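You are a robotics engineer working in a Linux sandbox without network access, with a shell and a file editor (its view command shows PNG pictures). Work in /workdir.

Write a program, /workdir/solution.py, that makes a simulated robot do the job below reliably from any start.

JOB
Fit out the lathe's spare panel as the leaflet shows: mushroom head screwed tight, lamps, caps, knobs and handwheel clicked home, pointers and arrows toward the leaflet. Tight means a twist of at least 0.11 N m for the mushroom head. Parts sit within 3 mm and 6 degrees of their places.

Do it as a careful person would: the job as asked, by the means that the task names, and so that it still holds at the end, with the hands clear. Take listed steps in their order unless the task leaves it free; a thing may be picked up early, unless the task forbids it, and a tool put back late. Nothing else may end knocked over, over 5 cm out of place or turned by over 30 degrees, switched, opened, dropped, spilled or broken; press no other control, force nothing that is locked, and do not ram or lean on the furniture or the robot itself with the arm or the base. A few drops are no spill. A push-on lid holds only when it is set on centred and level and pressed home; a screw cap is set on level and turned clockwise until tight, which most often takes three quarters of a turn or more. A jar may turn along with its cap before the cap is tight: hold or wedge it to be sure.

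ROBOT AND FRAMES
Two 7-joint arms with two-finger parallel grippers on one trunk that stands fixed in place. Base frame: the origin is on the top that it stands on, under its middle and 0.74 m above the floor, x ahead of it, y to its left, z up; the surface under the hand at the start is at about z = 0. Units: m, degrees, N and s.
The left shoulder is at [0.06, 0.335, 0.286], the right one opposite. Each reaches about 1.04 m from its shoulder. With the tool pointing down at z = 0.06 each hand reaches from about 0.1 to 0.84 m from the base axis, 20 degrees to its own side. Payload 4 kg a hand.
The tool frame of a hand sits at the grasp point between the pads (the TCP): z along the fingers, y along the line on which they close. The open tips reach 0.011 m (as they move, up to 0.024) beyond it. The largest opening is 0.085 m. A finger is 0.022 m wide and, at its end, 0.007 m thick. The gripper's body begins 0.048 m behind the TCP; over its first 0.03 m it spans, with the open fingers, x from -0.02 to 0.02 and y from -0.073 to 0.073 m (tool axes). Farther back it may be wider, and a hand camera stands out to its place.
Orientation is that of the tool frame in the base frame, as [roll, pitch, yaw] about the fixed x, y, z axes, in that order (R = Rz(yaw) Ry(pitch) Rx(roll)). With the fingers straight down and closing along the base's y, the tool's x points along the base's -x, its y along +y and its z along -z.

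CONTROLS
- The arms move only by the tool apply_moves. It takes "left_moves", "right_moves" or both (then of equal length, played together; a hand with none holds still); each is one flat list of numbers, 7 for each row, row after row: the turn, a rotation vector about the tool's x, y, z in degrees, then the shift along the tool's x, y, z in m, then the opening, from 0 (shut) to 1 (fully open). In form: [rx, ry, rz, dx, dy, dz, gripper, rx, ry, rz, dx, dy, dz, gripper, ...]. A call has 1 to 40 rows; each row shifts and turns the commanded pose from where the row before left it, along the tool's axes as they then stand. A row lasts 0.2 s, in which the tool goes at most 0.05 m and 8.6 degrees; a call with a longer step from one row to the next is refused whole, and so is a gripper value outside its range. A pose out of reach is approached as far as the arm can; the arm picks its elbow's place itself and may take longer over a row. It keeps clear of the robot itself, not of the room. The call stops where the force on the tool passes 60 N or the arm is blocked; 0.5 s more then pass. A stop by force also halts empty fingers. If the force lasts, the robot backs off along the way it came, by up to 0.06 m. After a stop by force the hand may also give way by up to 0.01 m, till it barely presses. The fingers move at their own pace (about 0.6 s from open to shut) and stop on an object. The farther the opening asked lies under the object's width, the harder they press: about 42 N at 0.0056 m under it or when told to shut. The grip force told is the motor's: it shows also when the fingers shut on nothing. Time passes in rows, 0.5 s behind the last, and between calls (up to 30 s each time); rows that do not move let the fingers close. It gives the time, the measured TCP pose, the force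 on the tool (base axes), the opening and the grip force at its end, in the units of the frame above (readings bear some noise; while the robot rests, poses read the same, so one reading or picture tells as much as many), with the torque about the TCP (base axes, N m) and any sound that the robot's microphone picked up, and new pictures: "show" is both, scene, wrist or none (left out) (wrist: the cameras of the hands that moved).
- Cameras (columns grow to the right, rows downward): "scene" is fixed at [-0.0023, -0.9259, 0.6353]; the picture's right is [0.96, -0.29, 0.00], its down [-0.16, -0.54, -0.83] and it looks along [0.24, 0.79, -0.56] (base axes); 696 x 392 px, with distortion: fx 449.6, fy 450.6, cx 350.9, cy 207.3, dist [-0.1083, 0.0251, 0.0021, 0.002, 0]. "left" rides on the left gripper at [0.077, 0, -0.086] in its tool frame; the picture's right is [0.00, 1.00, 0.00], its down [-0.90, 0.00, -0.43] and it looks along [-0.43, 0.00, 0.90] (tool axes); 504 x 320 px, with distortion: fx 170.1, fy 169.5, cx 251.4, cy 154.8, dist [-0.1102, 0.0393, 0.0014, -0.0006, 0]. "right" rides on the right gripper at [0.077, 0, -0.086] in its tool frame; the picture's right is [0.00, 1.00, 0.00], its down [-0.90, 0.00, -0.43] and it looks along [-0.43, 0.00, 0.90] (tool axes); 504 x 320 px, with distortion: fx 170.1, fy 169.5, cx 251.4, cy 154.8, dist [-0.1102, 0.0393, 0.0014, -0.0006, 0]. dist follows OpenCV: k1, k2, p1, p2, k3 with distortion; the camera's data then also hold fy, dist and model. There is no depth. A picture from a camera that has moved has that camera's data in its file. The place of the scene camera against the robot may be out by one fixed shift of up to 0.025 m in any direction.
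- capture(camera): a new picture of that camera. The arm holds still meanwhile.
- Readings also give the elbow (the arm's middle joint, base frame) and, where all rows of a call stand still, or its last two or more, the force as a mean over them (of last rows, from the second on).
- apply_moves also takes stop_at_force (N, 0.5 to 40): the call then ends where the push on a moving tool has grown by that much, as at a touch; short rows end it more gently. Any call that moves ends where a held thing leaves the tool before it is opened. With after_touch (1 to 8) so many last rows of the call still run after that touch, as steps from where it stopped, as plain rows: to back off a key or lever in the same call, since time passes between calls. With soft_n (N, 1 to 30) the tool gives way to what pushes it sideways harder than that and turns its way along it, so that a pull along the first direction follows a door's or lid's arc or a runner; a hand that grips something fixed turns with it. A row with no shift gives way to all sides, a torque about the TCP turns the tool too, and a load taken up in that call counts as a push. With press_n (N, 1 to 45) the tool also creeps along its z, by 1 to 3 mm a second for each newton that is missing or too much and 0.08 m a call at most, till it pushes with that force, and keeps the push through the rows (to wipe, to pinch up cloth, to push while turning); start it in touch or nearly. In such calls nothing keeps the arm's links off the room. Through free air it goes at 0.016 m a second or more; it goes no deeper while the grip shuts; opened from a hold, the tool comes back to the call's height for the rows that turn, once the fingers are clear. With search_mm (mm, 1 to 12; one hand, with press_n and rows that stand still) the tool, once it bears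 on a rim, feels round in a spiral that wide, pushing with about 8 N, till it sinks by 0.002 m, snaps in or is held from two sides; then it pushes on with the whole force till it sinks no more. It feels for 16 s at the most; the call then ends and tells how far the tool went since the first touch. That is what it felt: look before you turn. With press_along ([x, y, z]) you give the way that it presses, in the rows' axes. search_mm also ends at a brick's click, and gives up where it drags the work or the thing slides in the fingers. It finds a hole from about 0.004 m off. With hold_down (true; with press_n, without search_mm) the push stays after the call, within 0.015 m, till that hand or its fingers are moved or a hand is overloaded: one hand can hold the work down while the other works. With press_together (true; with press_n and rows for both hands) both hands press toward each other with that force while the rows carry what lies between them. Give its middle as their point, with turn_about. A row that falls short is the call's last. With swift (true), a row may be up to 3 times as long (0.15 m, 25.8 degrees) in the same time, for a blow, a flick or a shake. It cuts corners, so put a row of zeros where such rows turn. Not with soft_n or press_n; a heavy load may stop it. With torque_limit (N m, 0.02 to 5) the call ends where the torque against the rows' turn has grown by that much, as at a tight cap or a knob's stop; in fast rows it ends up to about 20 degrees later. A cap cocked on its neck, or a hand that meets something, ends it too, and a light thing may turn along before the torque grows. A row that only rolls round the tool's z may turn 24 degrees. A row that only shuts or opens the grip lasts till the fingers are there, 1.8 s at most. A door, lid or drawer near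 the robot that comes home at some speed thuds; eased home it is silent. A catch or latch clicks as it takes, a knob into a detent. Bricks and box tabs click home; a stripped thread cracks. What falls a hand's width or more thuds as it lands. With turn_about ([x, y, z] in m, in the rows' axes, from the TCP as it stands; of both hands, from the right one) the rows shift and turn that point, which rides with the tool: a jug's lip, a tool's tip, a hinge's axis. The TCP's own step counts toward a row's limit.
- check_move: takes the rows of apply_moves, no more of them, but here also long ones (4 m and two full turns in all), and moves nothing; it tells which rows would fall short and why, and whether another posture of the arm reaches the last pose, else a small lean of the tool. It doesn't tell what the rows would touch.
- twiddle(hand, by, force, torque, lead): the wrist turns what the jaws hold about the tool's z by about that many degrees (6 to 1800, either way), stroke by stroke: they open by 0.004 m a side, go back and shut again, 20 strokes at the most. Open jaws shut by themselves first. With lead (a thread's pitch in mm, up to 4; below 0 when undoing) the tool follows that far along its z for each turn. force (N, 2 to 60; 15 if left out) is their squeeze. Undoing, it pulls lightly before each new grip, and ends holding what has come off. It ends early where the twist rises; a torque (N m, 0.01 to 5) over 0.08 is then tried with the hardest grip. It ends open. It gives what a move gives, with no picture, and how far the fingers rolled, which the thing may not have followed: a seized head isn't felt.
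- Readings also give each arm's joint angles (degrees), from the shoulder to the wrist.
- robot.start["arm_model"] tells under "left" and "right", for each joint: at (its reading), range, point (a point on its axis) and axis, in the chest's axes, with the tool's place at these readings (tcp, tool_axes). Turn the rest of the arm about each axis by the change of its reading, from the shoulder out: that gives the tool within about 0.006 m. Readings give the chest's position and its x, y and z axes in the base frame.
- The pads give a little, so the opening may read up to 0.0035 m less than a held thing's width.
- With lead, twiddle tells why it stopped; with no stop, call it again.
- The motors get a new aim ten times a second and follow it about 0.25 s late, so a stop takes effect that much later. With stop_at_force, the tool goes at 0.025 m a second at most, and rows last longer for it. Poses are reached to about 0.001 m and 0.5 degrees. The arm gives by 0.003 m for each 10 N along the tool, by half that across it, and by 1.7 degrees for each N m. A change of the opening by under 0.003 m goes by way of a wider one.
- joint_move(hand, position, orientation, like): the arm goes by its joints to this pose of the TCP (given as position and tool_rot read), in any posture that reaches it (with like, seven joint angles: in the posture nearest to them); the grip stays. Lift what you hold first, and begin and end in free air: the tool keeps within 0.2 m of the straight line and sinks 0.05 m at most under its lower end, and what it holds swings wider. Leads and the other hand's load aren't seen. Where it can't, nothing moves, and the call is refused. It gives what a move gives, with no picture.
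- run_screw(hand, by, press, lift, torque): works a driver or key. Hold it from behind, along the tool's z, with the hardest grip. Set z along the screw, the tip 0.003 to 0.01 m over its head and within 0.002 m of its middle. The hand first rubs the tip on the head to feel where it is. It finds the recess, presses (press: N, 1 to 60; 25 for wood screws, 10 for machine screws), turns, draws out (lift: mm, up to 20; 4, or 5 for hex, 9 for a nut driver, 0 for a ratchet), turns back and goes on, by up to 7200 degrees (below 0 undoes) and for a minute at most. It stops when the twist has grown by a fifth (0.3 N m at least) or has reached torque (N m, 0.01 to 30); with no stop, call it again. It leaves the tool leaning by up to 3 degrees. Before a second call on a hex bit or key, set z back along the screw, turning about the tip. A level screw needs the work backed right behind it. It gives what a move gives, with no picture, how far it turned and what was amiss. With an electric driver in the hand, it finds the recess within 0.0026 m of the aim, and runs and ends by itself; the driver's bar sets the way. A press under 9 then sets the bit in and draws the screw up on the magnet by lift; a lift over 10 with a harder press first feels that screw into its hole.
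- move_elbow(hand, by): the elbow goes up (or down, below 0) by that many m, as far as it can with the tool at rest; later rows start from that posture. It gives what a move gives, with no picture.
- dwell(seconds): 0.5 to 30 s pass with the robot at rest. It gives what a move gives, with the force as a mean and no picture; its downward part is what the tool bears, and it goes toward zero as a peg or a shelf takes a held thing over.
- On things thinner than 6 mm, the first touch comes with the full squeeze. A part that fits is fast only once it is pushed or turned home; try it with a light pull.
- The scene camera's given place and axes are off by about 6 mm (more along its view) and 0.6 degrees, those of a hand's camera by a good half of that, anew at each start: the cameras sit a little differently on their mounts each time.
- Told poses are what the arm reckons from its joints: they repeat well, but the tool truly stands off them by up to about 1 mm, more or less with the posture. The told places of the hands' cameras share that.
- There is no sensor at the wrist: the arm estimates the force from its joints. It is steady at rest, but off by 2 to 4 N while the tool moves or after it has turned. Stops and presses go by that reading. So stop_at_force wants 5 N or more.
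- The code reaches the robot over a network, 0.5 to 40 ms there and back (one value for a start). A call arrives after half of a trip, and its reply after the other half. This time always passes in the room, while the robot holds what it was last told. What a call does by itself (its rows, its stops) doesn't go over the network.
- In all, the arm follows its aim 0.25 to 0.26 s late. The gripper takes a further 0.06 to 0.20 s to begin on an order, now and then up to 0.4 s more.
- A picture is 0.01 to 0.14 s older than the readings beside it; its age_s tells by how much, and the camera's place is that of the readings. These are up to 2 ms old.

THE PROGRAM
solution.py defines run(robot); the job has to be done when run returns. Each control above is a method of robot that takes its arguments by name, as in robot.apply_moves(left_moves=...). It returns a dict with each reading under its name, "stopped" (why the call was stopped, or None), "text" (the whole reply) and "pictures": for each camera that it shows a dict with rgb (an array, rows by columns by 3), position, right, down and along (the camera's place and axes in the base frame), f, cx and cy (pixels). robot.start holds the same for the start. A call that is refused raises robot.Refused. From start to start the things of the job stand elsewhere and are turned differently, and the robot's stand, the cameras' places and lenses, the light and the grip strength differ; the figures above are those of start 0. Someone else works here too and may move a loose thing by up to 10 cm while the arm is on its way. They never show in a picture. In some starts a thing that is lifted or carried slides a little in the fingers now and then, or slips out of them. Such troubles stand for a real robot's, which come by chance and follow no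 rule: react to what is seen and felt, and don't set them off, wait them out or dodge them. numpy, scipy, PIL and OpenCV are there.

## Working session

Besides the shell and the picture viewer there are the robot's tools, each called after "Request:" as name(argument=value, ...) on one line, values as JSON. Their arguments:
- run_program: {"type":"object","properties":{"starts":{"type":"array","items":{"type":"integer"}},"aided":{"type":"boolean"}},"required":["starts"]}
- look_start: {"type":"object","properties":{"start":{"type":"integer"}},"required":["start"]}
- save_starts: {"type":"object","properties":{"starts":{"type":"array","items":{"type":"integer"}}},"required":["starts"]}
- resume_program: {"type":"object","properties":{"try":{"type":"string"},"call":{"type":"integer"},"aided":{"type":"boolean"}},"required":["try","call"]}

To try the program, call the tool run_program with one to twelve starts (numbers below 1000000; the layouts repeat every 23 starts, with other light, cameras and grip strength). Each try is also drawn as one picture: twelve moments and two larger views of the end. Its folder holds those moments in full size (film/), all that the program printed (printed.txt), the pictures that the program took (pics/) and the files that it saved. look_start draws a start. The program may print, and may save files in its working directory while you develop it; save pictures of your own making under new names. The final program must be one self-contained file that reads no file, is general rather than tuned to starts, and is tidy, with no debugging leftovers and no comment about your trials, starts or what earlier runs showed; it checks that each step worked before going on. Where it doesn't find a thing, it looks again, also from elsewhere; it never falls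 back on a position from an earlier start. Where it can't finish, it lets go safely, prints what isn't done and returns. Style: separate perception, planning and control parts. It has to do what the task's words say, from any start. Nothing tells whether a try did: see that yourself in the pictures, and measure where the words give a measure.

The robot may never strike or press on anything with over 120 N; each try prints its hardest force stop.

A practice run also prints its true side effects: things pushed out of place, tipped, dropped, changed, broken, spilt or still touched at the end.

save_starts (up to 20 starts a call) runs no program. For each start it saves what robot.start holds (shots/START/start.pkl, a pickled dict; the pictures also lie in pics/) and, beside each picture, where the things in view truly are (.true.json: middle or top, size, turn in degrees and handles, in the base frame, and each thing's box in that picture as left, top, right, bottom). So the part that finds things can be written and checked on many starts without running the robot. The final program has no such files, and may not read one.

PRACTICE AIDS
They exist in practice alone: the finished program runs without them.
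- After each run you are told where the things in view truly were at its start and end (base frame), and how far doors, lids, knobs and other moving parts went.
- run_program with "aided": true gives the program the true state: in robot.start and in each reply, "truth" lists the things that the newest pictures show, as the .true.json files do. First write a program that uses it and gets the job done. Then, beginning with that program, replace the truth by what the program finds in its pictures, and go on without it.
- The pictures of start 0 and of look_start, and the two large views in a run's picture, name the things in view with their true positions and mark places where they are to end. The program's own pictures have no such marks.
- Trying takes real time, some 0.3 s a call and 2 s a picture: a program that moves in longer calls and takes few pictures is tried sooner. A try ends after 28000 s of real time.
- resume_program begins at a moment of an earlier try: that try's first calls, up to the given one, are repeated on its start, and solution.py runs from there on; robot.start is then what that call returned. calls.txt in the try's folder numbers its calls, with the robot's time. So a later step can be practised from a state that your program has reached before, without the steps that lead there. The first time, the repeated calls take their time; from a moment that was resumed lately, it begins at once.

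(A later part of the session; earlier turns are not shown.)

```bash
cd /workdir && cat src/p2_view.py src/p3_find.py src/p3y_parts.py src/p3z_bench.py
```

```text
# ======================================================================================
# Perception
# ======================================================================================

@dataclass
class Mount:
    """Where a hand's camera sits in its tool frame."""
    pose: np.ndarray = field(default_factory=CAMERA_IN_TOOL.copy)
    panel: np.ndarray = None    # the panel's pose as this hand reckons it, once the mount is measured


class View:
    """A picture of a hand's camera, with the pose and opening of the hand that took it."""

    def __init__(self, picture, tool, opening, mount):
        self.rgb = np.asarray(picture["rgb"], np.float32)
        self.focal = np.array([picture["f"], picture.get("fy", picture["f"])], float)
        self.centre = np.array([picture["cx"], picture["cy"]]) - 0.5
        self.distortion = np.asarray(picture.get("dist", np.zeros(5)), float)
        self.tool, self.opening, self.mount = tool, opening, mount

    @property
    def pose(self):
        return self.tool @ self.mount.pose

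    @property
    def eye(self):
        return self.pose[:3, 3]

    def moved(self, tool, mount=None):
        """The same picture as if taken from another pose of the hand, or with another mount."""
        other = copy.copy(self)
        other.tool, other.mount = tool, mount or self.mount
        return other

    def pixels(self, points):
        """The pixels of points given in the camera's frame."""
        flat = points[..., :2] / np.maximum(points[..., 2:], 1e-3)
        x, y = flat[..., 0], flat[..., 1]
        k1, k2, p1, p2, k3 = self.distortion
        r2 = np.minimum(x * x + y * y, 4.5)
        scale = 1 + r2 * (k1 + r2 * (k2 + r2 * k3))
        bent = np.stack([x * scale + 2 * p1 * x * y + p2 * (r2 + 2 * x * x),
                         y * scale + 2 * p2 * x * y + p1 * (r2 + 2 * y * y)], -1)
        return np.clip(bent * self.focal + self.centre, -3000, 3000)

    def project(self, points):
        return self.pixels(carry(inverse(self.pose), points))

    def depth(self, points):
        return (np.asarray(points) - self.eye) @ self.pose[:3, 2]

    @cached_property
    def open_sky(self):
        """1 where the picture is clear of its border and of the hand."""
        mask = np.zeros(self.rgb.shape[:2], np.uint8)
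        mask[2:-2, 2:-2] = 1
        for solid in hand_solids(round(self.opening / MM))[:7]:
            points = carry(inverse(CAMERA_IN_TOOL), solid * MM)
            rays = points / np.maximum(points[:, 2:], 0.01)
            hull = rays[ConvexHull(rays[:, :2]).vertices]
            border = np.vstack([np.linspace(a, b, 12) for a, b in zip(hull, np.roll(hull, -1, axis=0))])
            cv2.fillPoly(mask, [self.pixels(border).round().astype(np.int32)], 0)
        return cv2.erode(mask, np.ones((7, 7), np.uint8))

    @cached_property
    def well_inside(self):
        return cv2.erode(self.open_sky, np.ones((31, 31), np.uint8))

    @cached_property
    def slopes(self):
        smooth = cv2.GaussianBlur(self.rgb, (0, 0), 0.7)
        return [cv2.Sobel(smooth, cv2.CV_32F, dx, 1 - dx, ksize=3, scale=1 / 8) for dx in (1, 0)]

    def sees(self, points):
        """Which points are inside the picture and not behind the hand."""
        pixels = self.project(points)
        seen = np.all((pixels > 3) & (pixels < np.array(self.rgb.shape[1::-1]) - 4), axis=1) & (self.depth(points) > 0.02)
        doubtful = np.flatnonzero(seen & (sample(self.open_sky, pixels) == 0))
        if len(doubtful):
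            local = carry(inverse(self.tool), points[doubtful])
            for planes in hand_planes(round(self.opening / MM)):
                seen[doubtful] &= ~ray_hits(planes, local, self.mount.pose[:3, 3], 1.2 * MM)
        return seen

    def covers(self, points, screens, within):
        """Which points lie well inside the picture, near enough and not behind a screen."""
        covered = ((sample(self.well_inside, self.project(points)) > 0) & (self.depth(points) > 0.03)
                   & (np.linalg.norm(points - self.eye, axis=1) < within) & (unit(self.eye - points)[:, 2] > 0.6))
        covered[covered] = ~screened(points[covered], self.eye, screens)
        return covered


def sample(image, pixels, method=cv2.INTER_LINEAR):
    flat = np.asarray(pixels, np.float32).reshape(-1, 2)
    width = min(max(len(flat), 1), 1024)
    padded = np.vstack([flat, np.zeros((-len(flat) % width if len(flat) else 1, 2), np.float32)])
    values = cv2.remap(image, padded.reshape(-1, width, 2), None, method)
    return values.reshape(len(padded), -1)[:len(flat)].reshape(np.shape(pixels)[:-1] + image.shape[2:])


def edge_strength(slopes, tints):
    """How strongly colour slopes speak for edges; where a tint is known, they must lean its way."""
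    along_tint = np.where(np.any(tints != 0, -1), np.sum(slopes * tints, -1), np.inf)
    return np.clip(3 * along_tint, 0.0, np.linalg.norm(slopes, axis=-1))


class Edges:
    """The edges of a shape that one view should show, and where it does show them."""

    def __init__(self, view, shape, pose, hidden=None):
        self.view = view
        points, tangents, outward, lengths, tints = shape.edges(carry(inverse(pose), view.eye))
        world = carry(pose, points)
        keep = view.sees(world)
        if hidden is not None:
            keep &= ~hidden(world, view.eye)
        self.points, self.tints = points[keep], tints[keep]
        self.pixels = view.project(world[keep])
        step = 0.1 * MM
        run = view.project(carry(pose, self.points + step * tangents[keep])) - self.pixels
        out = view.project(carry(pose, self.points + step * outward[keep])) - self.pixels
        normals = unit(run[:, ::-1] * [1, -1])
        self.normals = normals * np.sign(np.sum(normals * out, 1))[:, None]
        self.lengths = np.linalg.norm(run, axis=1) / step * lengths[keep]
        self.found, self.weights = self.pixels, np.zeros(len(self.points))

    def search(self, reach):
        """Looks for the edges up to `reach` pixels to either side."""
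        step = 0.25
        offsets = np.arange(-reach - 0.75, reach + 0.76, step)
        spots = self.pixels[:, None] + offsets[None, :, None] * self.normals[:, None]
        aside = 0.6 * self.normals[:, None, ::-1] * [1, -1]
        profile = sum(sample(self.view.rgb, spots + side * aside, cv2.INTER_CUBIC) for side in (-1, 1)) / 2
        strength = edge_strength((profile[:, :-6] - profile[:, 6:]) / (6 * step), self.tints[:, None])
        offsets = offsets[3:-3]
        rows = np.arange(len(strength))
        middle = strength[:, 1:-1]
        peaks = middle * (middle >= strength[:, :-2]) * (middle > strength[:, 2:])
        best = np.argmax(np.sqrt(peaks) * np.exp(-0.5 * (offsets[1:-1] / reach) ** 2), axis=1)
        before, peak, after = (strength[rows, best + k] for k in range(3))
        fine = (after - before) / (2 * np.maximum(2 * peak - before - after, 1e-6))
        self.found = self.pixels + (offsets[best + 1] + step * np.clip(fine, -0.5, 0.5))[:, None] * self.normals
        self.weights = self.lengths * credit(peaks[rows, best])
        return self

    def misses(self, in_camera):
        """The distances in pixels from the edges found, for a pose of the shape in the camera's frame."""
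        return np.sum((self.view.pixels(carry(in_camera, self.points)) - self.found) * self.normals, 1)


def credit(strength):
    """0 for a slope within the picture's grain, toward 1 for a plain edge."""
    return strength ** 2 / (strength ** 2 + 7.0 ** 2)


def robust_fit(misses, weights, spreads, start, tolerance):
    """The parameters, expected within `spreads` of zero, that bring most `misses` to zero."""
    values = np.array(start, float)
    for _ in range(4):
        base = misses(values)
        slopes = np.stack([(misses(values + step) - base) / 0.01 for step in 0.01 * np.diag(spreads)], 1)
        scaled = np.zeros(len(values))
        for _ in range(4):
            trust = weights / (1 + ((base + slopes @ scaled) / tolerance) ** 2) ** 2 / 0.5 ** 2
            normal = slopes.T @ (trust[:, None] * slopes) + np.eye(len(values))
            scaled = -np.linalg.solve(normal, slopes.T @ (trust * base) + values / spreads)
        values = values + scaled * spreads
        if np.abs(slopes @ scaled).max(initial=0) < 0.1:
            break
    return values


def nudge(values):
    """A small pose change: three shifts, then a rotation vector."""
    return frame(values[:3], spin(values[3:6]))


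def slide(pose, values):
    """A pose shifted along the base axes and turned about its own upright."""
    return frame(pose[:3, 3] + values[:3], spin(UP * values[3]) @ pose[:3, :3])


def share_met(edges, misses):
    weights = np.concatenate([e.weights for e in edges])
    return np.sum(weights * np.exp(-0.5 * (misses / 0.7) ** 2)) / max(sum(e.lengths.sum() for e in edges), 1.0)


def fit_pose(views, shape, place, spreads, reaches, hidden=None):
    """Fits `place(parameters)` to the edges; gives the pose, the share of edges met and their length."""
    values = np.zeros(len(spreads))
    for reach in reaches:
        edges = [Edges(view, shape, place(values), hidden).search(reach) for view in views]
        cameras = [inverse(view.pose) for view in views]

        def misses(trial):
            pose = place(trial)
            return np.concatenate([e.misses(camera @ pose) for e, camera in zip(edges, cameras)])

        weights = np.concatenate([e.weights for e in edges])
        values = robust_fit(misses, weights, np.asarray(spreads), values, 0.6 * reach)
    return place(values), share_met(edges, misses(values)), sum(e.lengths.sum() for e in edges)


def fit_mount(views, panel, hidden):
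    """Fits the mount of the camera that took the views together with the panel; also gives the share of edges met."""
    spreads = np.r_[[10 * MM] * 2, 0.7 * MM, 0.05, [4 * MM] * 2, 7 * MM, [np.radians(0.4)] * 3,
                    [0.3 * MM] * 3 * len(views)]
    values = np.zeros(len(spreads))
    mount = Mount()
    views = [view.moved(view.tool, mount) for view in views]
    tools = [inverse(view.tool) for view in views]

    def panel_in(trial, index):
        return shift(*trial[10 + 3 * index:13 + 3 * index]) @ slide(panel, trial)

    def misses(trial):
        camera = inverse(CAMERA_IN_TOOL @ nudge(trial[4:10]))
        return np.concatenate([e.misses(camera @ tools[i] @ panel_in(trial, i)) for i, e in enumerate(edges)])

    for reach in (16, 12, 10, 8, 6, 4, 3, 2, 1.5):
        edges = [Edges(view, PANEL, panel_in(values, i), hidden).search(reach) for i, view in enumerate(views)]
        weights = np.concatenate([e.weights for e in edges])
        values = robust_fit(misses, weights, spreads, values, 0.6 * reach)
        mount.pose, mount.panel = CAMERA_IN_TOOL @ nudge(values[4:10]), slide(panel, values)
    return mount, share_met(edges, misses(values))


def calibrate(views, panel, hidden):
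    """The camera's mount with the panel's pose, from several first guesses if need be; None if nothing fits."""
    best, most = None, 0.55
    for x, y in itertools.product((0, -0.012, 0.012), repeat=2):
        mount, share = fit_mount(views, shift(x, y) @ panel, hidden)
        if share > most:
            best, most = mount, share
        if most > 0.75:
            break
    return best

def hues(rgb):
    """How far red, green, blue and yellow stand out in each pixel, whatever the brightness."""
    red, green, blue = np.moveaxis(np.log(rgb + 0.08), -1, 0)
    return {"red": red - np.maximum(green, blue), "green": green - np.maximum(red, blue),
            "blue": blue - np.maximum(red, green), "yellow": np.minimum(red, green) - blue}


def panel_guesses(view):
    """Poses at which the panel's outline has dark inside it and its prints lie on spots of matching colour."""
    step = 3 * MM
    points = grid(np.arange(-0.2, 1.1, step), np.arange(-0.9, 0.9, step), PANEL_TOP)
    pixels = view.project(points)
    clear = (sample(view.open_sky, pixels) > 0) & (view.depth(points) > 0.05)
    white = np.percentile(view.rgb[view.open_sky > 0], 80, axis=0)
    spots = {}
    for name, hue in hues(cv2.blur(sample(view.rgb, pixels), (2, 2)) / white).items():
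        small = cv2.morphologyEx(np.float32(np.maximum(hue, 0)), cv2.MORPH_TOPHAT, np.ones((17, 17), np.uint8))
        spots[name] = cv2.GaussianBlur(ramp(small, 0.05, 0.3) * clear, (0, 0), 4)
    prints = [("green", START), ("red", HOLD), ("blue", JOG), ("yellow", RESET), ("yellow", BADGE)]
    turns = np.array([turn("z", angle) @ shift(-HOLD[0] * MM, -HOLD[1] * MM) for angle in range(0, 360, 2)])
    brightness = np.log(sample(view.rgb, pixels).mean(2) + 10)
    corners = rectangle(*PANEL_SIZE[:2])
    border = np.vstack([along(a, b, 40)[0] for a, b in zip(corners, np.roll(corners, 1, axis=0))])

    def read(chart, poses, places):
        local = np.c_[at_height(np.multiply(places, MM), 0), np.ones(len(places))]
        return sample(chart, (np.einsum("aij,pj->api", poses, local)[..., 1::-1] - points[0, 0, 1::-1]) / step)

    guesses = []
    for row, column in peaks_of(spots["red"], 9, 0.02)[:300]:
        poses = frame(points[row, column]) @ turns
        darker = np.clip(read(brightness, poses, 1.15 * border) - read(brightness, poses, 0.9 * border), -0.3, 0.3)
        score = 20 * darker.mean(1) + sum(np.log(np.minimum(read(spots[name], poses, [place])[:, 0], 0.5) + 0.02)
                                          for name, place in prints)
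        guesses.append((score.max(), poses[np.argmax(score)]))
    return [pose for _, pose in sorted(guesses, key=lambda guess: -guess[0])[:6]]


def peaks_of(scores, size, floor):
    """The cells of the local maxima above `floor`, the highest first."""
    cells = np.argwhere((scores == maximum_filter(scores, size)) & (scores > floor))
    return cells[np.argsort(-scores[tuple(cells.T)])]


def find_panel(views):
    best, most = None, 180.0
    for view in views:
        for guess in panel_guesses(view):
            pose, share, length = fit_pose([view], PANEL_FROM_AFAR, lambda values: slide(guess, values),
                                           [0.01, 0.01, 0.004, 0.1], (7, 5, 3, 2, 1.5))
            if share > 0.45 and share * length > most:
                best, most = raised(pose, PANEL_TOP - pose[2, 3]), share * length
    return best


def find_leaflet(views, panel):
    """The leaflet's pose, from its dark pictures on the white sheet somewhere behind the panel."""
    def ring_of(outline, scale):
        corners = outline.mean(0) + scale * (outline - outline.mean(0))
        return np.vstack([corners, (corners + np.roll(corners, 1, axis=0)) / 2])

    dark, light = (carry(LEAFLET_FACE, at_height(np.vstack([ring_of(p, scale) for p in LEAFLET_PICTURES]), 0) * MM)
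                   for scale in (0.8, 1.25))
    places = carry(panel, grid(np.arange(-0.25, 0.25, 0.008), np.arange(0.14, 0.45, 0.008), -PANEL_TOP)).reshape(-1, 3)
    guesses = []
    for angle in range(-40, 41, 4):
        rotation = turn("z", heading(panel) + angle)[:3, :3]
        total, count = 0.0, 12.0
        for view in views:
            brightness = np.log(view.rgb.mean(2) + 10)
            inner, outer = (view.project(places[:, None] + points @ rotation.T) for points in (dark, light))
            seen = sample(view.open_sky, inner) * sample(view.open_sky, outer)
            contrast = np.clip(sample(brightness, outer) - sample(brightness, inner), -0.5, 0.5)
            total, count = total + (seen * contrast).sum(1), count + seen.sum(1)
        guesses.append(((total / count).max(), frame(places[np.argmax(total / count)], rotation)))
    best, most = None, 80.0
    for _, guess in sorted(guesses, key=lambda guess: -guess[0])[:4]:
        face, share, length = fit_pose(views, LEAFLET, lambda values: slide(guess, values) @ LEAFLET_FACE,
                                       [0.02, 0.02, 1e-6, 0.1], (5, 4, 3, 2))
        if share > 0.3 and share * length > most:
            best, most = face @ inverse(LEAFLET_FACE), share * length
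    return best



def fit_held(view, kind, held, squared, lifted):
    """A part's pose in the tool frame, starting from `held`; once lifted, it may have slid down or swung."""
    pivot = frame(kind.centre(held))
    downward = unit(-view.tool[2, :3] * [1, 0, 1])

    def place(values):
        moved = pivot @ nudge(np.r_[np.r_[values[:2], 0] + values[2] * downward, 0, values[3], 0]) @ inverse(pivot)
        return view.tool @ moved @ held @ frame(rotation=spin(UP * values[4]))

    spreads = [0.15 * MM, 0.1 * MM, 0.5 * MM, 0.004] if lifted else [0.3 * MM, 0.1 * MM, 1e-6, 1e-6]
    pose, share, _ = fit_pose([view], kind.shape, place, spreads + [0.015 if kind.directed and not squared else 1e-6],
                              (6, 4, 3, 2, 1.5) if lifted else (3, 2, 1.5))
    return inverse(view.tool) @ pose, share


def fit_panel(view, panel, hidden):
    """The panel's pose in a view, starting from a pose that is nearly right."""
    pose, share, length = fit_pose([view], PANEL, lambda values: slide(panel, values), [MM, MM, 0.05 * MM, 0.0005],
                                   (3, 2, 1.5), hidden)
    return pose if share > 0.45 and share * length > 60 else panel


@dataclass(eq=False)
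class Part:
    kind: Kind
    pose: np.ndarray
    certainty: float = 1.0
    seen_from: float = 1.0   # the distance of the camera that gave the pose

    @property
    def centre(self):
        return self.kind.centre(self.pose)

    @property
    def solid(self):
        if self.kind.square:
            return block(self.pose, self.kind.shape.corners.min(0), self.kind.shape.corners.max(0))
        return drum(self.pose, self.kind.radius, self.kind.height)

    def clashes(self, other):
        return min(self.solid.gaps(other.centre), other.solid.gaps(self.centre)) < 3 * MM


class Bench:
    """What is known of the things on the bench."""

    TOP = block(np.eye(4), (-2, -2, -1), (2, 2, 0))
    TRUNK = [drum(np.eye(4), 0.05, 0.085), block(np.eye(4), (-0.1, -0.03, 0.08), (0.068, 0.03, 0.108)),
             capsule((-0.01, 0, 0.1), (-0.21, 0, 0.9), 0.03)]

    def __init__(self):
        self.panel = self.leaflet = None
        self.loose, self.fitted = [], {}

    @property
    def panel_box(self):
        return block(self.panel, np.multiply(PANEL_SIZE, (-0.5, -0.5, -1)) * MM, np.multiply(PANEL_SIZE, (0.5, 0.5, 0)) * MM)

    @property
    def area(self):
        """The stretch of bench round the panel where parts may lie."""
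        return block(self.panel, (-0.58, -0.33, -PANEL_TOP), (0.58, 0.36, -PANEL_TOP))

    def furniture(self):
        """The large things: the robot's trunk, the panel with its lugs, the wall behind it and the leaflet."""
        solids = list(self.TRUNK)
        if self.panel is not None:
            solids += [self.panel_box, block(self.panel, (-0.172, -0.012, -PANEL_TOP), (0.172, 0.012, 0.005 - PANEL_TOP)),
                       block(self.panel, (-2, 0.445, -1), (2, 1, 2))]
        if self.leaflet is not None:
            width, height = np.multiply(LEAFLET_SHEET, MM)
            solids += [block(self.leaflet @ LEAFLET_FACE, (-width / 2, 0, -0.004), (width / 2, height, 0), pad=0.006),
                       block(self.leaflet, (-width / 2, -0.02, 0), (width / 2, 0.1, 0.12), pad=0.006)]
        elif self.panel is not None:
            solids += [block(self.panel @ shift(y=0.11, z=-PANEL_TOP) @ turn("x", 60), (-0.3, 0, -0.2), (0.3, 0.31, 0))]
        return solids

    def posts(self, apart_from=None):
        places = {seat.place: seat for seat in reversed(SEATS) if seat.place != apart_from}
        return [drum(seat.pose(self.panel, 0), 0.006 if seat.kind.square else 0.01, seat.entry * MM)
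                for seat in places.values()] if self.panel is not None else []

    def things(self, part=None, seat=None):
        """The small things, less the given part and less the post of the given seat."""
        parts = [other for other in self.loose + list(self.fitted.values()) if other is not part]
        return [other.solid for other in parts] + self.posts(seat and seat.place)

    def floor(self):
        """Points all over the stretch of bench where parts may lie."""
        points = carry(self.panel, grid(np.arange(-0.56, 0.57, 0.02), np.arange(-0.32, 0.33, 0.02), 0.008 - PANEL_TOP))
        return points[gaps(points, self.furniture()) > 0.005]

    def hides_panel(self, points, eye):
        return screened(points, eye, [part.solid for part in self.fitted.values()])

    def lying_about(self, kind):
        """The loose parts of a kind, the surest first."""
        return sorted((part for part in self.loose if part.kind is kind), key=lambda part: -part.certainty)

    def update(self, found, gone):
        """Takes in parts that were found, in place of what was thought to lie there, and forgets those that are gone."""
        kept = [part for part in self.loose if part not in gone]
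        for new in found:
            kept = [part for part in kept if not new.clashes(part)]
        self.loose = kept + found
```

```bash
cd /workdir && cat src/p3x_chart.py; cat dev/devhook.py dev/lib.py dev/lg.sh dev/ed.py
```

```text
LIKELY, SURE = 1.25, 1.55


def blur(image, sigma):
    return cv2.GaussianBlur(np.float32(image), (0, 0), sigma)


def grow(mask, pixels):
    kernel = cv2.getStructuringElement(cv2.MORPH_ELLIPSE, (2 * pixels + 1,) * 2)
    return cv2.dilate(np.uint8(mask), kernel) > 0


class Chart(View):
    """A view redrawn as if its camera looked straight down, with the colours of what lies on the bench."""

    FOCAL, HALF = 190.0, 260

    def __init__(self, view, bench, screens):
        span = np.arange(-self.HALF, self.HALF + 1) / self.FOCAL
        rays = np.stack(np.broadcast_arrays(span[None, :], -span[:, None], -1.0), -1)
        source = view.project(view.eye + rays)
        picture = {"rgb": sample(view.rgb, source, cv2.INTER_CUBIC).clip(0, 255), "f": self.FOCAL,
                   "cx": self.HALF + 0.5, "cy": self.HALF + 0.5}
        super().__init__(picture, frame(view.eye) @ DOWN, 0.0, Mount(np.eye(4)))
        self.in_sight = ((sample(view.open_sky, source) > 0) & (view.depth(view.eye + rays) > 0.3)
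                         & (np.hypot(rays[..., 0], rays[..., 1]) < span[-3]))
        self.level, self.screens = 0.0, screens
        self.clear = (self.in_sight & self.silhouette([bench.area.corners])
                      & ~grow(self.silhouette([solid.corners for solid in screens]), 3))
        self.colours = self.tell_colours() if np.count_nonzero(self.clear) > 500 else {}
        self.layers = {name: np.float32(np.dstack([colour * self.clear, self.clear])) for name, colour in self.colours.items()}

    def sees(self, points):
        seen = sample(np.uint8(self.in_sight), self.project(points), cv2.INTER_NEAREST) > 0
        return seen & ~screened(points, self.eye, self.screens, 1.5 * MM)

    def silhouette(self, hulls):
        """The pixels that some convex bodies, given by their corners, take up."""
        mask = np.zeros(self.rgb.shape[:2], np.uint8)
        ceiling = self.eye[2] - 0.03
        for corners in hulls:
            below, above = corners[corners[:, 2] <= ceiling], corners[corners[:, 2] > ceiling][:, None]
            cut = below + (above - below) * ((ceiling - below[:, 2:]) / (above[..., 2:] - below[:, 2:]))
            if len(below):
                pixels = self.project(np.vstack([below, cut.reshape(-1, 3)]))
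                cv2.fillConvexPoly(mask, cv2.convexHull(np.int32(np.round(pixels * 16))), 1, shift=4)
        return mask > 0

    def outline_of(self, kind, pose):
        return self.silhouette([carry(pose, solid) for solid in kind.shape.solids])

    def point(self, pixel, height):
        """The point at a height that shows at a pixel."""
        return carry(self.pose, np.r_[(pixel - self.centre) / self.focal, 1] * (self.eye[2] - height))

    def detail(self, image, scale, size):
        """An image less its local median; differences up to 127 / `scale` are told."""
        levels = np.uint8(np.clip(128.5 + scale * image, 0, 255))
        return image - (cv2.medianBlur(levels, size) - np.float32(128)) / scale

    def tell_colours(self):
        """For each colour of part, how much each pixel looks like it; the bench serves as the white card."""
        relative = blur(self.rgb, 0.8) / np.median(self.rgb[self.clear], axis=0)
        logs = np.log(relative + 0.03)
        colours = {name: ramp(hue, 0.1, 0.4 if name != "green" else 0.2) for name, hue in hues(relative).items()}
        plain = 1 - ramp(np.max([hue for hue in hues(relative).values()], axis=0), 0.2, 0.35)
        cold = blur(logs[..., 2] - logs[..., 0], 0.8)
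        bare = self.clear & (np.abs(cold) < 0.04) & (plain > 0.5)
        weight = blur(bare, 12) + 0.01
        cold -= blur(cold * bare, 12) / weight
        light = logs.mean(2)
        light -= blur(light * bare, 12) / weight
        self.light = light
        spot = self.detail(light * self.clear, 100, 25)
        colours["grey"] = plain * np.max([ramp(cold, 0.035, 0.095), ramp(light, -0.7, -1.2), ramp(light, 0.25, 0.4)], axis=0)
        pale = ramp(cold, 0.008, 0.045) + ramp(spot, 0.04, 0.2) + 0.5 * ramp(spot, -0.06, -0.2)
        colours["white"] = np.minimum(pale, 1) * ~grow((cold > 0.13) | (plain < 0.5) | (light < -1), 3)
        colours["blue"] = ramp(hues(relative)["blue"], 0.17, 0.32)
        return {name: np.float32(colour) for name, colour in colours.items()}

    def seeds(self, kind, taken):
        """Pixels outside `taken` at which a patch of the kind's colour and size stands out."""
        radius = self.FOCAL * min(kind.radius, 0.03) / (self.eye[2] - self.level - kind.height / 2)
        free = np.float32(self.clear & ~taken)
        layers = cv2.pyrDown(np.dstack([self.colours[kind.colour] * free, free]))
        inner, outer = (blur(layers, k * radius / 2) for k in (0.55, 1.5))
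        contrast = inner[..., 0] / (inner[..., 1] + 0.1) - outer[..., 0] / (outer[..., 1] + 0.1)
        return 2 * peaks_of(contrast * (inner[..., 1] > 0.35), int(radius / 2) + 3, 0.1)[:8, ::-1]

    def shifted(self, kind, pose, pixels):
        centre = kind.centre(pose)
        return frame(self.point(self.project(centre) + pixels, centre[2]) - centre) @ pose

    def patch(self, kind, pose, offsets=np.zeros((1, 2))):
        """For each offset: how much more of the kind's colour lies inside its outline than around it, and the share in sight."""
        hulls = [self.project(carry(pose, solid)) for solid in kind.shape.solids]
        low, high = np.vstack(hulls).min(0) - 6, np.vstack(hulls).max(0) + 6
        spots = grid(*np.linspace(low, high, 22).T)[..., :2].reshape(-1, 2)
        outside = np.min([(spots @ sides[:, :2].T + sides[:, 2]).max(1) for sides in (ConvexHull(h).equations for h in hulls)], axis=0)
        inner, outer = (sample(self.layers[kind.colour], spots[chosen] + offsets[:, None]).sum(1)
                        for chosen in (outside < 0, (outside > 2) & (outside < 6)))
        return inner[:, 0] / (inner[:, 1] + 1) - outer[:, 0] / (outer[:, 1] + 1), inner[:, 1] / (np.sum(outside < 0) + 1)

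    def settle(self, kind, pose):
        """The pose shifted onto the nearest patch of the kind's colour, with a score for the match."""
        steps = np.linspace(-1, 1, 9) * (3 + 0.5 * self.FOCAL * kind.radius / self.eye[2])
        offsets = grid(steps, steps)[..., :2].reshape(-1, 2)
        contrast, seen = self.patch(kind, pose, offsets)
        scores = contrast * (0.8 * ramp(seen, 0, 0.6) + 0.2 * seen)
        return scores.max(), self.shifted(kind, pose, offsets[np.argmax(scores)])

    def scan(self, kind, pose):
        """The pose shifted to where its edges meet most contrast, with that contrast."""
        edges = Edges(self, kind.shape, pose)
        offsets = grid(np.arange(-4.0, 5), np.arange(-4.0, 5))[..., :2].reshape(-1, 1, 2)
        across, down = (sample(slope, edges.pixels + offsets) for slope in self.slopes)
        inward = -(across * edges.normals[:, :1] + down * edges.normals[:, 1:])
        scores = credit(edge_strength(inward, edges.tints)) @ edges.lengths / (edges.lengths.sum() + 10)
        scores += self.patch(kind, pose, offsets[:, 0])[0] / 2
        pose = self.shifted(kind, pose, offsets[np.argmax(scores), 0])
        return scores.max() + 0.4 * self.print_score(kind, pose), pose

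    def print_score(self, kind, pose):
        """How well the print that faces the camera matches; middling where there is none to be seen."""
        for face in kind.shape.prints:
            points = carry(pose, face.points)
            seen = self.sees(points)
            if face.facing * pose[:3, 2] @ unit(self.eye - points[0]) > 0.3 and seen.mean() > 0.6:
                shades = np.log(sample(self.rgb, self.project(points[seen])) + 10) @ face.tint
                (spread, shared), (_, own) = np.cov(shades, face.pattern[seen])
                return shared / np.sqrt((spread + 0.03 ** 2) * own)
        return 0.35

    def rate(self, kind, guess):
        """The part whose pose fits the edges near a guess, with a certainty from its colour, edges and print."""
        middle = frame(kind.centre(guess))
        tipped = 1 < lean(guess) < 179

        def place(values):
            swung = middle @ nudge(np.r_[values[:2], 0, values[2:]]) @ inverse(middle) @ guess
            return kind.rested(swung, self.level)

        spreads = [2 * MM] * 2 + [0.05 if tipped else 1e-6] * 2 + [0.15 if kind.directed or tipped else 1e-6]
        pose, share, _ = fit_pose([self], kind.shape, place, spreads, (2 + 60 * kind.radius, 2, 1.5))
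        (contrast,), (seen,) = self.patch(kind, pose)
        mark = self.print_score(kind, pose)
        evidence = max(contrast + share + 0.7 * mark, 1.9 * min(contrast, 0.8) + 0.1 * share if kind is LAMP else 0)
        far = np.linalg.norm(kind.centre(pose) - self.eye)
        doubt = 0.3 * (1 - seen) + 0.4 * ramp(far, 0.28, 0.36) + 0.12 * (lean(guess) > 1)
        part = Part(kind, pose, evidence * ramp(seen, 0.0, 0.75) - doubt, far)
        part.info = (contrast, share, mark, seen)
        return part

    def matches(self, kind, seed, rest):
        """The ways in which a part of the kind, turned to rest on one of its sides, may lie at a seed."""
        settled = []
        for yaw in range(0, 360 if kind.directed or 1 < lean(rest) < 179 else 1, 12):
            pose = kind.rested(turn("z", yaw) @ rest, self.level)
            centre = kind.centre(pose)
            settled.append(self.settle(kind, frame(self.point(seed, centre[2]) - centre) @ pose))
        least = max(max(score for score, _ in settled) - 0.12, 0.2 if kind is LAMP else 0.45)
        scores, guesses = zip(*(self.scan(kind, pose) if score > least else (0.0, None) for score, pose in settled))
        return [self.rate(kind, guesses[index]) for (index,) in peaks_of(np.array(scores), 3, 0.85 * max(scores))[:3]]

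    def shows(self, part):
        """Whether a part still lies where it was seen; None if this chart cannot tell."""
        (contrast,), (seen,) = self.patch(part.kind, part.pose)
        if seen < 0.6 or np.linalg.norm(part.centre - self.eye) > (0.25 if part.kind is LAMP else 0.35):
            return None
        return contrast > (0.15 if part.kind is LAMP else 0.4)


def find_parts(view, bench, screens, tumbled=()):
    """The parts that a view shows anew or from nearer than before, and the known parts that it shows to be gone."""
    chart = Chart(view, bench, screens)
    if not chart.colours:
        return [], []
    gone = [part for part in bench.loose if chart.shows(part) == False]
    settled = [part for part in bench.loose if part not in gone
               and part.seen_from < np.linalg.norm(part.centre - view.eye) + 0.02 and part.certainty > SURE]
    found = []
    for upright in (True, False):
        sure = settled + [part for part in found if part.certainty > SURE]
        taken = grow(chart.silhouette([carry(part.pose, solid) for part in sure for solid in part.kind.shape.solids]), 3)
        for kind in KINDS if upright else tumbled:
            rests = [np.eye(4)] if upright else kind.tumbles
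            found += [part for seed in chart.seeds(kind, taken) for rest in rests for part in chart.matches(kind, seed, rest)]
    chosen, taken = [], chart.silhouette([carry(part.pose, solid) for part in settled for solid in part.kind.shape.solids])
    for part in sorted(found, key=lambda part: (part.kind is LAMP) - part.certainty):
        outline = chart.outline_of(part.kind, part.pose)
        if part.certainty > LIKELY and grow(taken, 2)[outline].mean() < 0.4:
            chosen.append(part)
            taken |= outline
    return chosen, gone

# ---- development harness (not part of the solution) ----
import pickle as _pk, builtins as _bi, time as _tm
_logf=open('log.txt','w')
def log(*a):
    _bi.print(*a,file=_logf,flush=True)
np.set_printoptions(precision=2,suppress=True,linewidth=170)
def show(T): return np.r_[T[:3,3]*1e3,np.degrees(rotation_vector(T[:3,:3]))]
class _Spy:
    KNOWN=('stopped','text','time','pictures','truth','chest','left_','right_','taken','joints allow')
    def __init__(s,r): s.r=r; s.start=r.start; s.Refused=r.Refused; s.n=0; s.truth=r.start.get('truth'); s.last=r.start
    def __getattr__(s,name):
        def f(**kw):
            s.n+=1
            side=kw.get('hand') or kw.get('camera') or ('left' if 'left_moves' in kw else 'right')
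            opts={k:(np.round(v,3).tolist() if not isinstance(v,(str,bool)) else v) for k,v in kw.items() if not k.endswith('_moves') and k not in('hand','camera')}
            try: r=getattr(s.r,name)(**kw)
            except Exception as e:
                log(f'#{s.n}',name,side,opts,'REFUSED',e); raise
            if r.get('truth'): s.truth=r['truth']
            extra={k:v for k,v in r.items() if not any(w in k for w in s.KNOWN)}
            extra.update({k:v for k,v in r.items() if k.startswith(side+'_') and k[len(side)+1:] not in('position','tool_rot','contact_force','moment','opening','grip_force','joint angles','elbow','mean force')})
            if 'time' in r:
                s.last=r
                log(f"#{s.n} {r['time']} {name[:5]} {side[0]} n{len(kw.get(side+'_moves',[]))//7}",opts or '',np.array(r[side+'_position'])*1e3,r[side+'_tool_rot'],'F',r.get(side+'_mean force',r[side+'_contact_force']),'Mz',r[side+'_moment'][2],'w',round(r[side+'_opening']*1e3,1),np.round(r[side+'_joint angles']).astype(int).tolist(),'STOP '+r['stopped'] if r['stopped'] else '',extra or '')
            elif name!='capture' and 'every row' not in r['text']: log(f'#{s.n}',name,r['text'][:300])
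            return r
        return f
_viewf=open('views.pkl','wb'); _nv=[0]
_look=Hand.look
def _look2(self):
    v=_look(self); v.index=_nv[0]; _nv[0]+=1
    _pk.dump(dict(pic=dict(rgb=v.rgb.astype(np.uint8),f=v.focal[0],fy=v.focal[1],cx=v.centre[0]+.5,cy=v.centre[1]+.5,dist=v.distortion),tool=v.tool,opening=v.opening,side=self.side,mount=self.mount.pose,truth=self.robot.truth,call=self.robot.n),_viewf); _viewf.flush()
    log(f'#{self.robot.n} view',v.index,self.side,[(t['name'],carry(inverse(v.tool),t['centre'])*1e3,t['yaw'],t['tilt']) for t in self.robot.truth or [] if np.linalg.norm(t['centre']-v.tool[:3,3])<.035] or '',[('TIPPED',t['name'],t['centre'],t['tilt']) for t in self.robot.truth or [] if t['tilt']>8] or '')
    return v
Hand.look=_look2

def print(*a):
    log('PRINT',*a); _bi.print(str(a[0])[:70],*a[1:])
def _wrap(owner,name,after):
    f=getattr(owner,name) if owner else globals()[name]
    def g(*a,**k):
        t=_tm.process_time(); r=f(*a,**k); log(f'   {name} ({_tm.process_time()-t:.1f}s)',*after(r,*a)); return r
    setattr(owner,name,g) if owner else globals().__setitem__(name,g)
_wrap(None,'fit_held',lambda r,v,k,h,*a:(k.name,'d',(r[0][:3,3]-h[:3,3])*1e3,show(inverse(h)@r[0])[3:],round(r[1],2)))
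_wrap(None,'fit_panel',lambda r,v,p,h:(show(inverse(p)@r),))
_wrap(None,'fit_mount',lambda r,v,*a:(show(r[0].panel),round(r[1],2),show(inverse(CAMERA_IN_TOOL)@r[0].pose)))
_wrap(None,'find_parts',lambda r,*a:([f'{p.kind.name} {(p.centre*1e3).round()} h{heading(p.pose):.0f} l{lean(p.pose):.0f} c{p.certainty:.2f} d{p.seen_from:.2f}' for p in r[0]],'gone',[p.kind.name for p in r[1]]))
_wrap(None,'find_panel',lambda r,*a:(None if r is None else show(r),))
_wrap(None,'find_leaflet',lambda r,*a:(None if r is None else show(r),))
_wrap(Planner,'plan',lambda r,s,part,seat,*a:('=====',seat.label,show(part.pose).round(),r and (r.side,r.grip.hold.width,r.grip.tilt,r.grip.aside,r.grip.play,'seat' if r.seat else 'STAGE')))
_NAMES={k.name:k for k in (s.kind for s in SEATS)}
_spy=[None]; _job=[None]
_init=Job.__init__
def _init2(self,robot): _init(self,robot); _job[0]=self
Job.__init__=_init2
_run=run
def run(robot):
    _spy[0]=_Spy(robot); t=_tm.time()
    try: _run(_spy[0])
    except Exception:
        import traceback; log(traceback.format_exc()); _bi.print(traceback.format_exc()[-300:])
    b=_job[0].bench
    _pk.dump(dict(panel=b.panel,leaflet=b.leaflet,mounts={s:(h.mount.pose,h.mount.panel) for s,h in _job[0].rig.hands.items()},start={k:v for k,v in robot.start.items() if k!='pictures'}),open('end.pkl','wb'))
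    log('END',_spy[0].n,'calls',_nv[0],'views',round(_tm.time()-t),'s real')
import glob,pickle,time,sys,os
for _f in sorted(glob.glob('/workdir/src/p*.py')): exec(compile(open(_f).read(),_f,'exec'))
np.set_printoptions(precision=2,suppress=True,linewidth=170)
def oldviews(run,mounts):
    out=[]
    for l in pickle.load(open(f'/workdir/runs/{run}/log.pkl','rb')):
        h=l['hand']; r=l['read']
        v=View(l['pic'],frame(r[h+'_position'],Rotation.from_euler('xyz',r[h+'_tool_rot'],degrees=True).as_matrix()),r[h+'_opening'],mounts[h]); v.tag=l['tag']; v.hand=h; out.append(v)
    return out
def crop(v,shape,pose,n=220,pad=1.25,hidden=None,draw=True,gamma=.65):
    uv=v.project(carry(pose,np.vstack([shape.corners,shape.points]))); c=(uv.min(0)+uv.max(0))/2; half=max((uv.max(0)-uv.min(0)).max()/2*pad,12); k=n/2/half
    g=(np.arange(n)-n/2+.5)/k; im=sample(v.rgb,np.stack(np.meshgrid(g+c[0],g+c[1]),-1),cv2.INTER_CUBIC)
    im=np.ascontiguousarray((255*(im.clip(0,255)/255)**gamma).astype(np.uint8)[...,::-1])
    if draw:
        for p in (Edges(v,shape,pose,hidden).pixels-c)*k+n/2-.5:
            x,y=np.round(p).astype(int)
            if 0<=x<n-1 and 0<=y<n-1: im[y,x:x+2]=(255,0,255)
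    return im
def sheet(ims,cols,name='v/a.png'):
    ims=list(ims); ims+=[np.zeros_like(ims[0])]*(-len(ims)%cols)
    cv2.imwrite('/workdir/'+name,np.vstack([np.hstack(ims[i:i+cols]) for i in range(0,len(ims),cols)]))
def show(T): return np.r_[T[:3,3]*1e3,np.degrees(rotation_vector(T[:3,:3]))]
def loadviews(run,own=True):
    run=(glob.glob(f'/workdir/runs/{run}')+glob.glob(f'/workdir/runs/{run}*'))[0]
    out=[]; f=open(run+'/views.pkl','rb'); M={h:Mount() for h in HANDS}
    while True:
        try: d=pickle.load(f)
        except Exception: break
        v=View(d['pic'],d['tool'],d['opening'],M[d['side']]); v.side=d['side']; v.truth=d['truth']; v.call=d['call']; v.index=len(out); out.append(v)
        if own: M[d['side']].pose=d['mount']
    return out,M
NAMES={k.name:k for k in KINDS}
def loadrun(run):
    V,M=loadviews(run); path=(glob.glob(f'/workdir/runs/{run}')+glob.glob(f'/workdir/runs/{run}*'))[0]
    e=pickle.load(open(path+'/end.pkl','rb')); b=Bench(); b.panel=e['panel']; b.leaflet=e['leaflet']
    for s,(m,p) in e['mounts'].items(): M[s].pose=m; M[s].panel=p
    return [v for v in V if v.mount.panel is not None],b,Planner(b,e['start'])
def trueparts(v,top=.04):
    out=[]
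    for t in v.truth or []:
        c=np.array(t['centre']); kind=NAMES.get(t['name'])
        if t['name']=='button cap':
            rgb=sample(v.rgb,v.project(c[None]+[0,0,.01]))[0]; kind=GREEN_CAP if rgb[1]>rgb[0] else RED_CAP
        if kind is None or t['foot_top_z'][0]>.001: continue
        p=Part(kind,frame((c[0],c[1],0))@turn('z',t['yaw']*kind.directed)); p.t=t; out.append(p)
    return out
#!/bin/bash
# usage: lg.sh run pattern before after  : compact excerpt of a log
grep -m${5:-1} -B$3 -A$4 -- "$2" /workdir/runs/$1/log.txt | sed -E 's/; the commanded pose[^{]*//; s/the force on the tool changed by as much as was asked/touch/; s/stopped in row ([0-9]+) \([a-z]+ hand\)/r\1/; s/, .press_along.: \[[^]]*\]//; s/ +/ /g; s/,//g; s/^(#[0-9]+) [0-9.]+ apply/\1/' | cut -c1-${W:-210}
def edit(name,*pairs):
    import glob
    p=glob.glob(f'/workdir/src/{name}*')+glob.glob(f'/workdir/dev/{name}*'); p=p[0]; s=open(p).read()
    for pair in pairs:
        if len(pair)==2:
            a,b=pair; assert s.count(a)==1,(name,s.count(a),a); s=s.replace(a,b)
        else:
            a,e,b=pair; assert s.count(a)==1,(name,s.count(a),a); i=s.index(a); j=s.index(e,i+len(a)) if e else len(s); s=s[:i]+b+s[j:]
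    open(p,'w').write(s)
```

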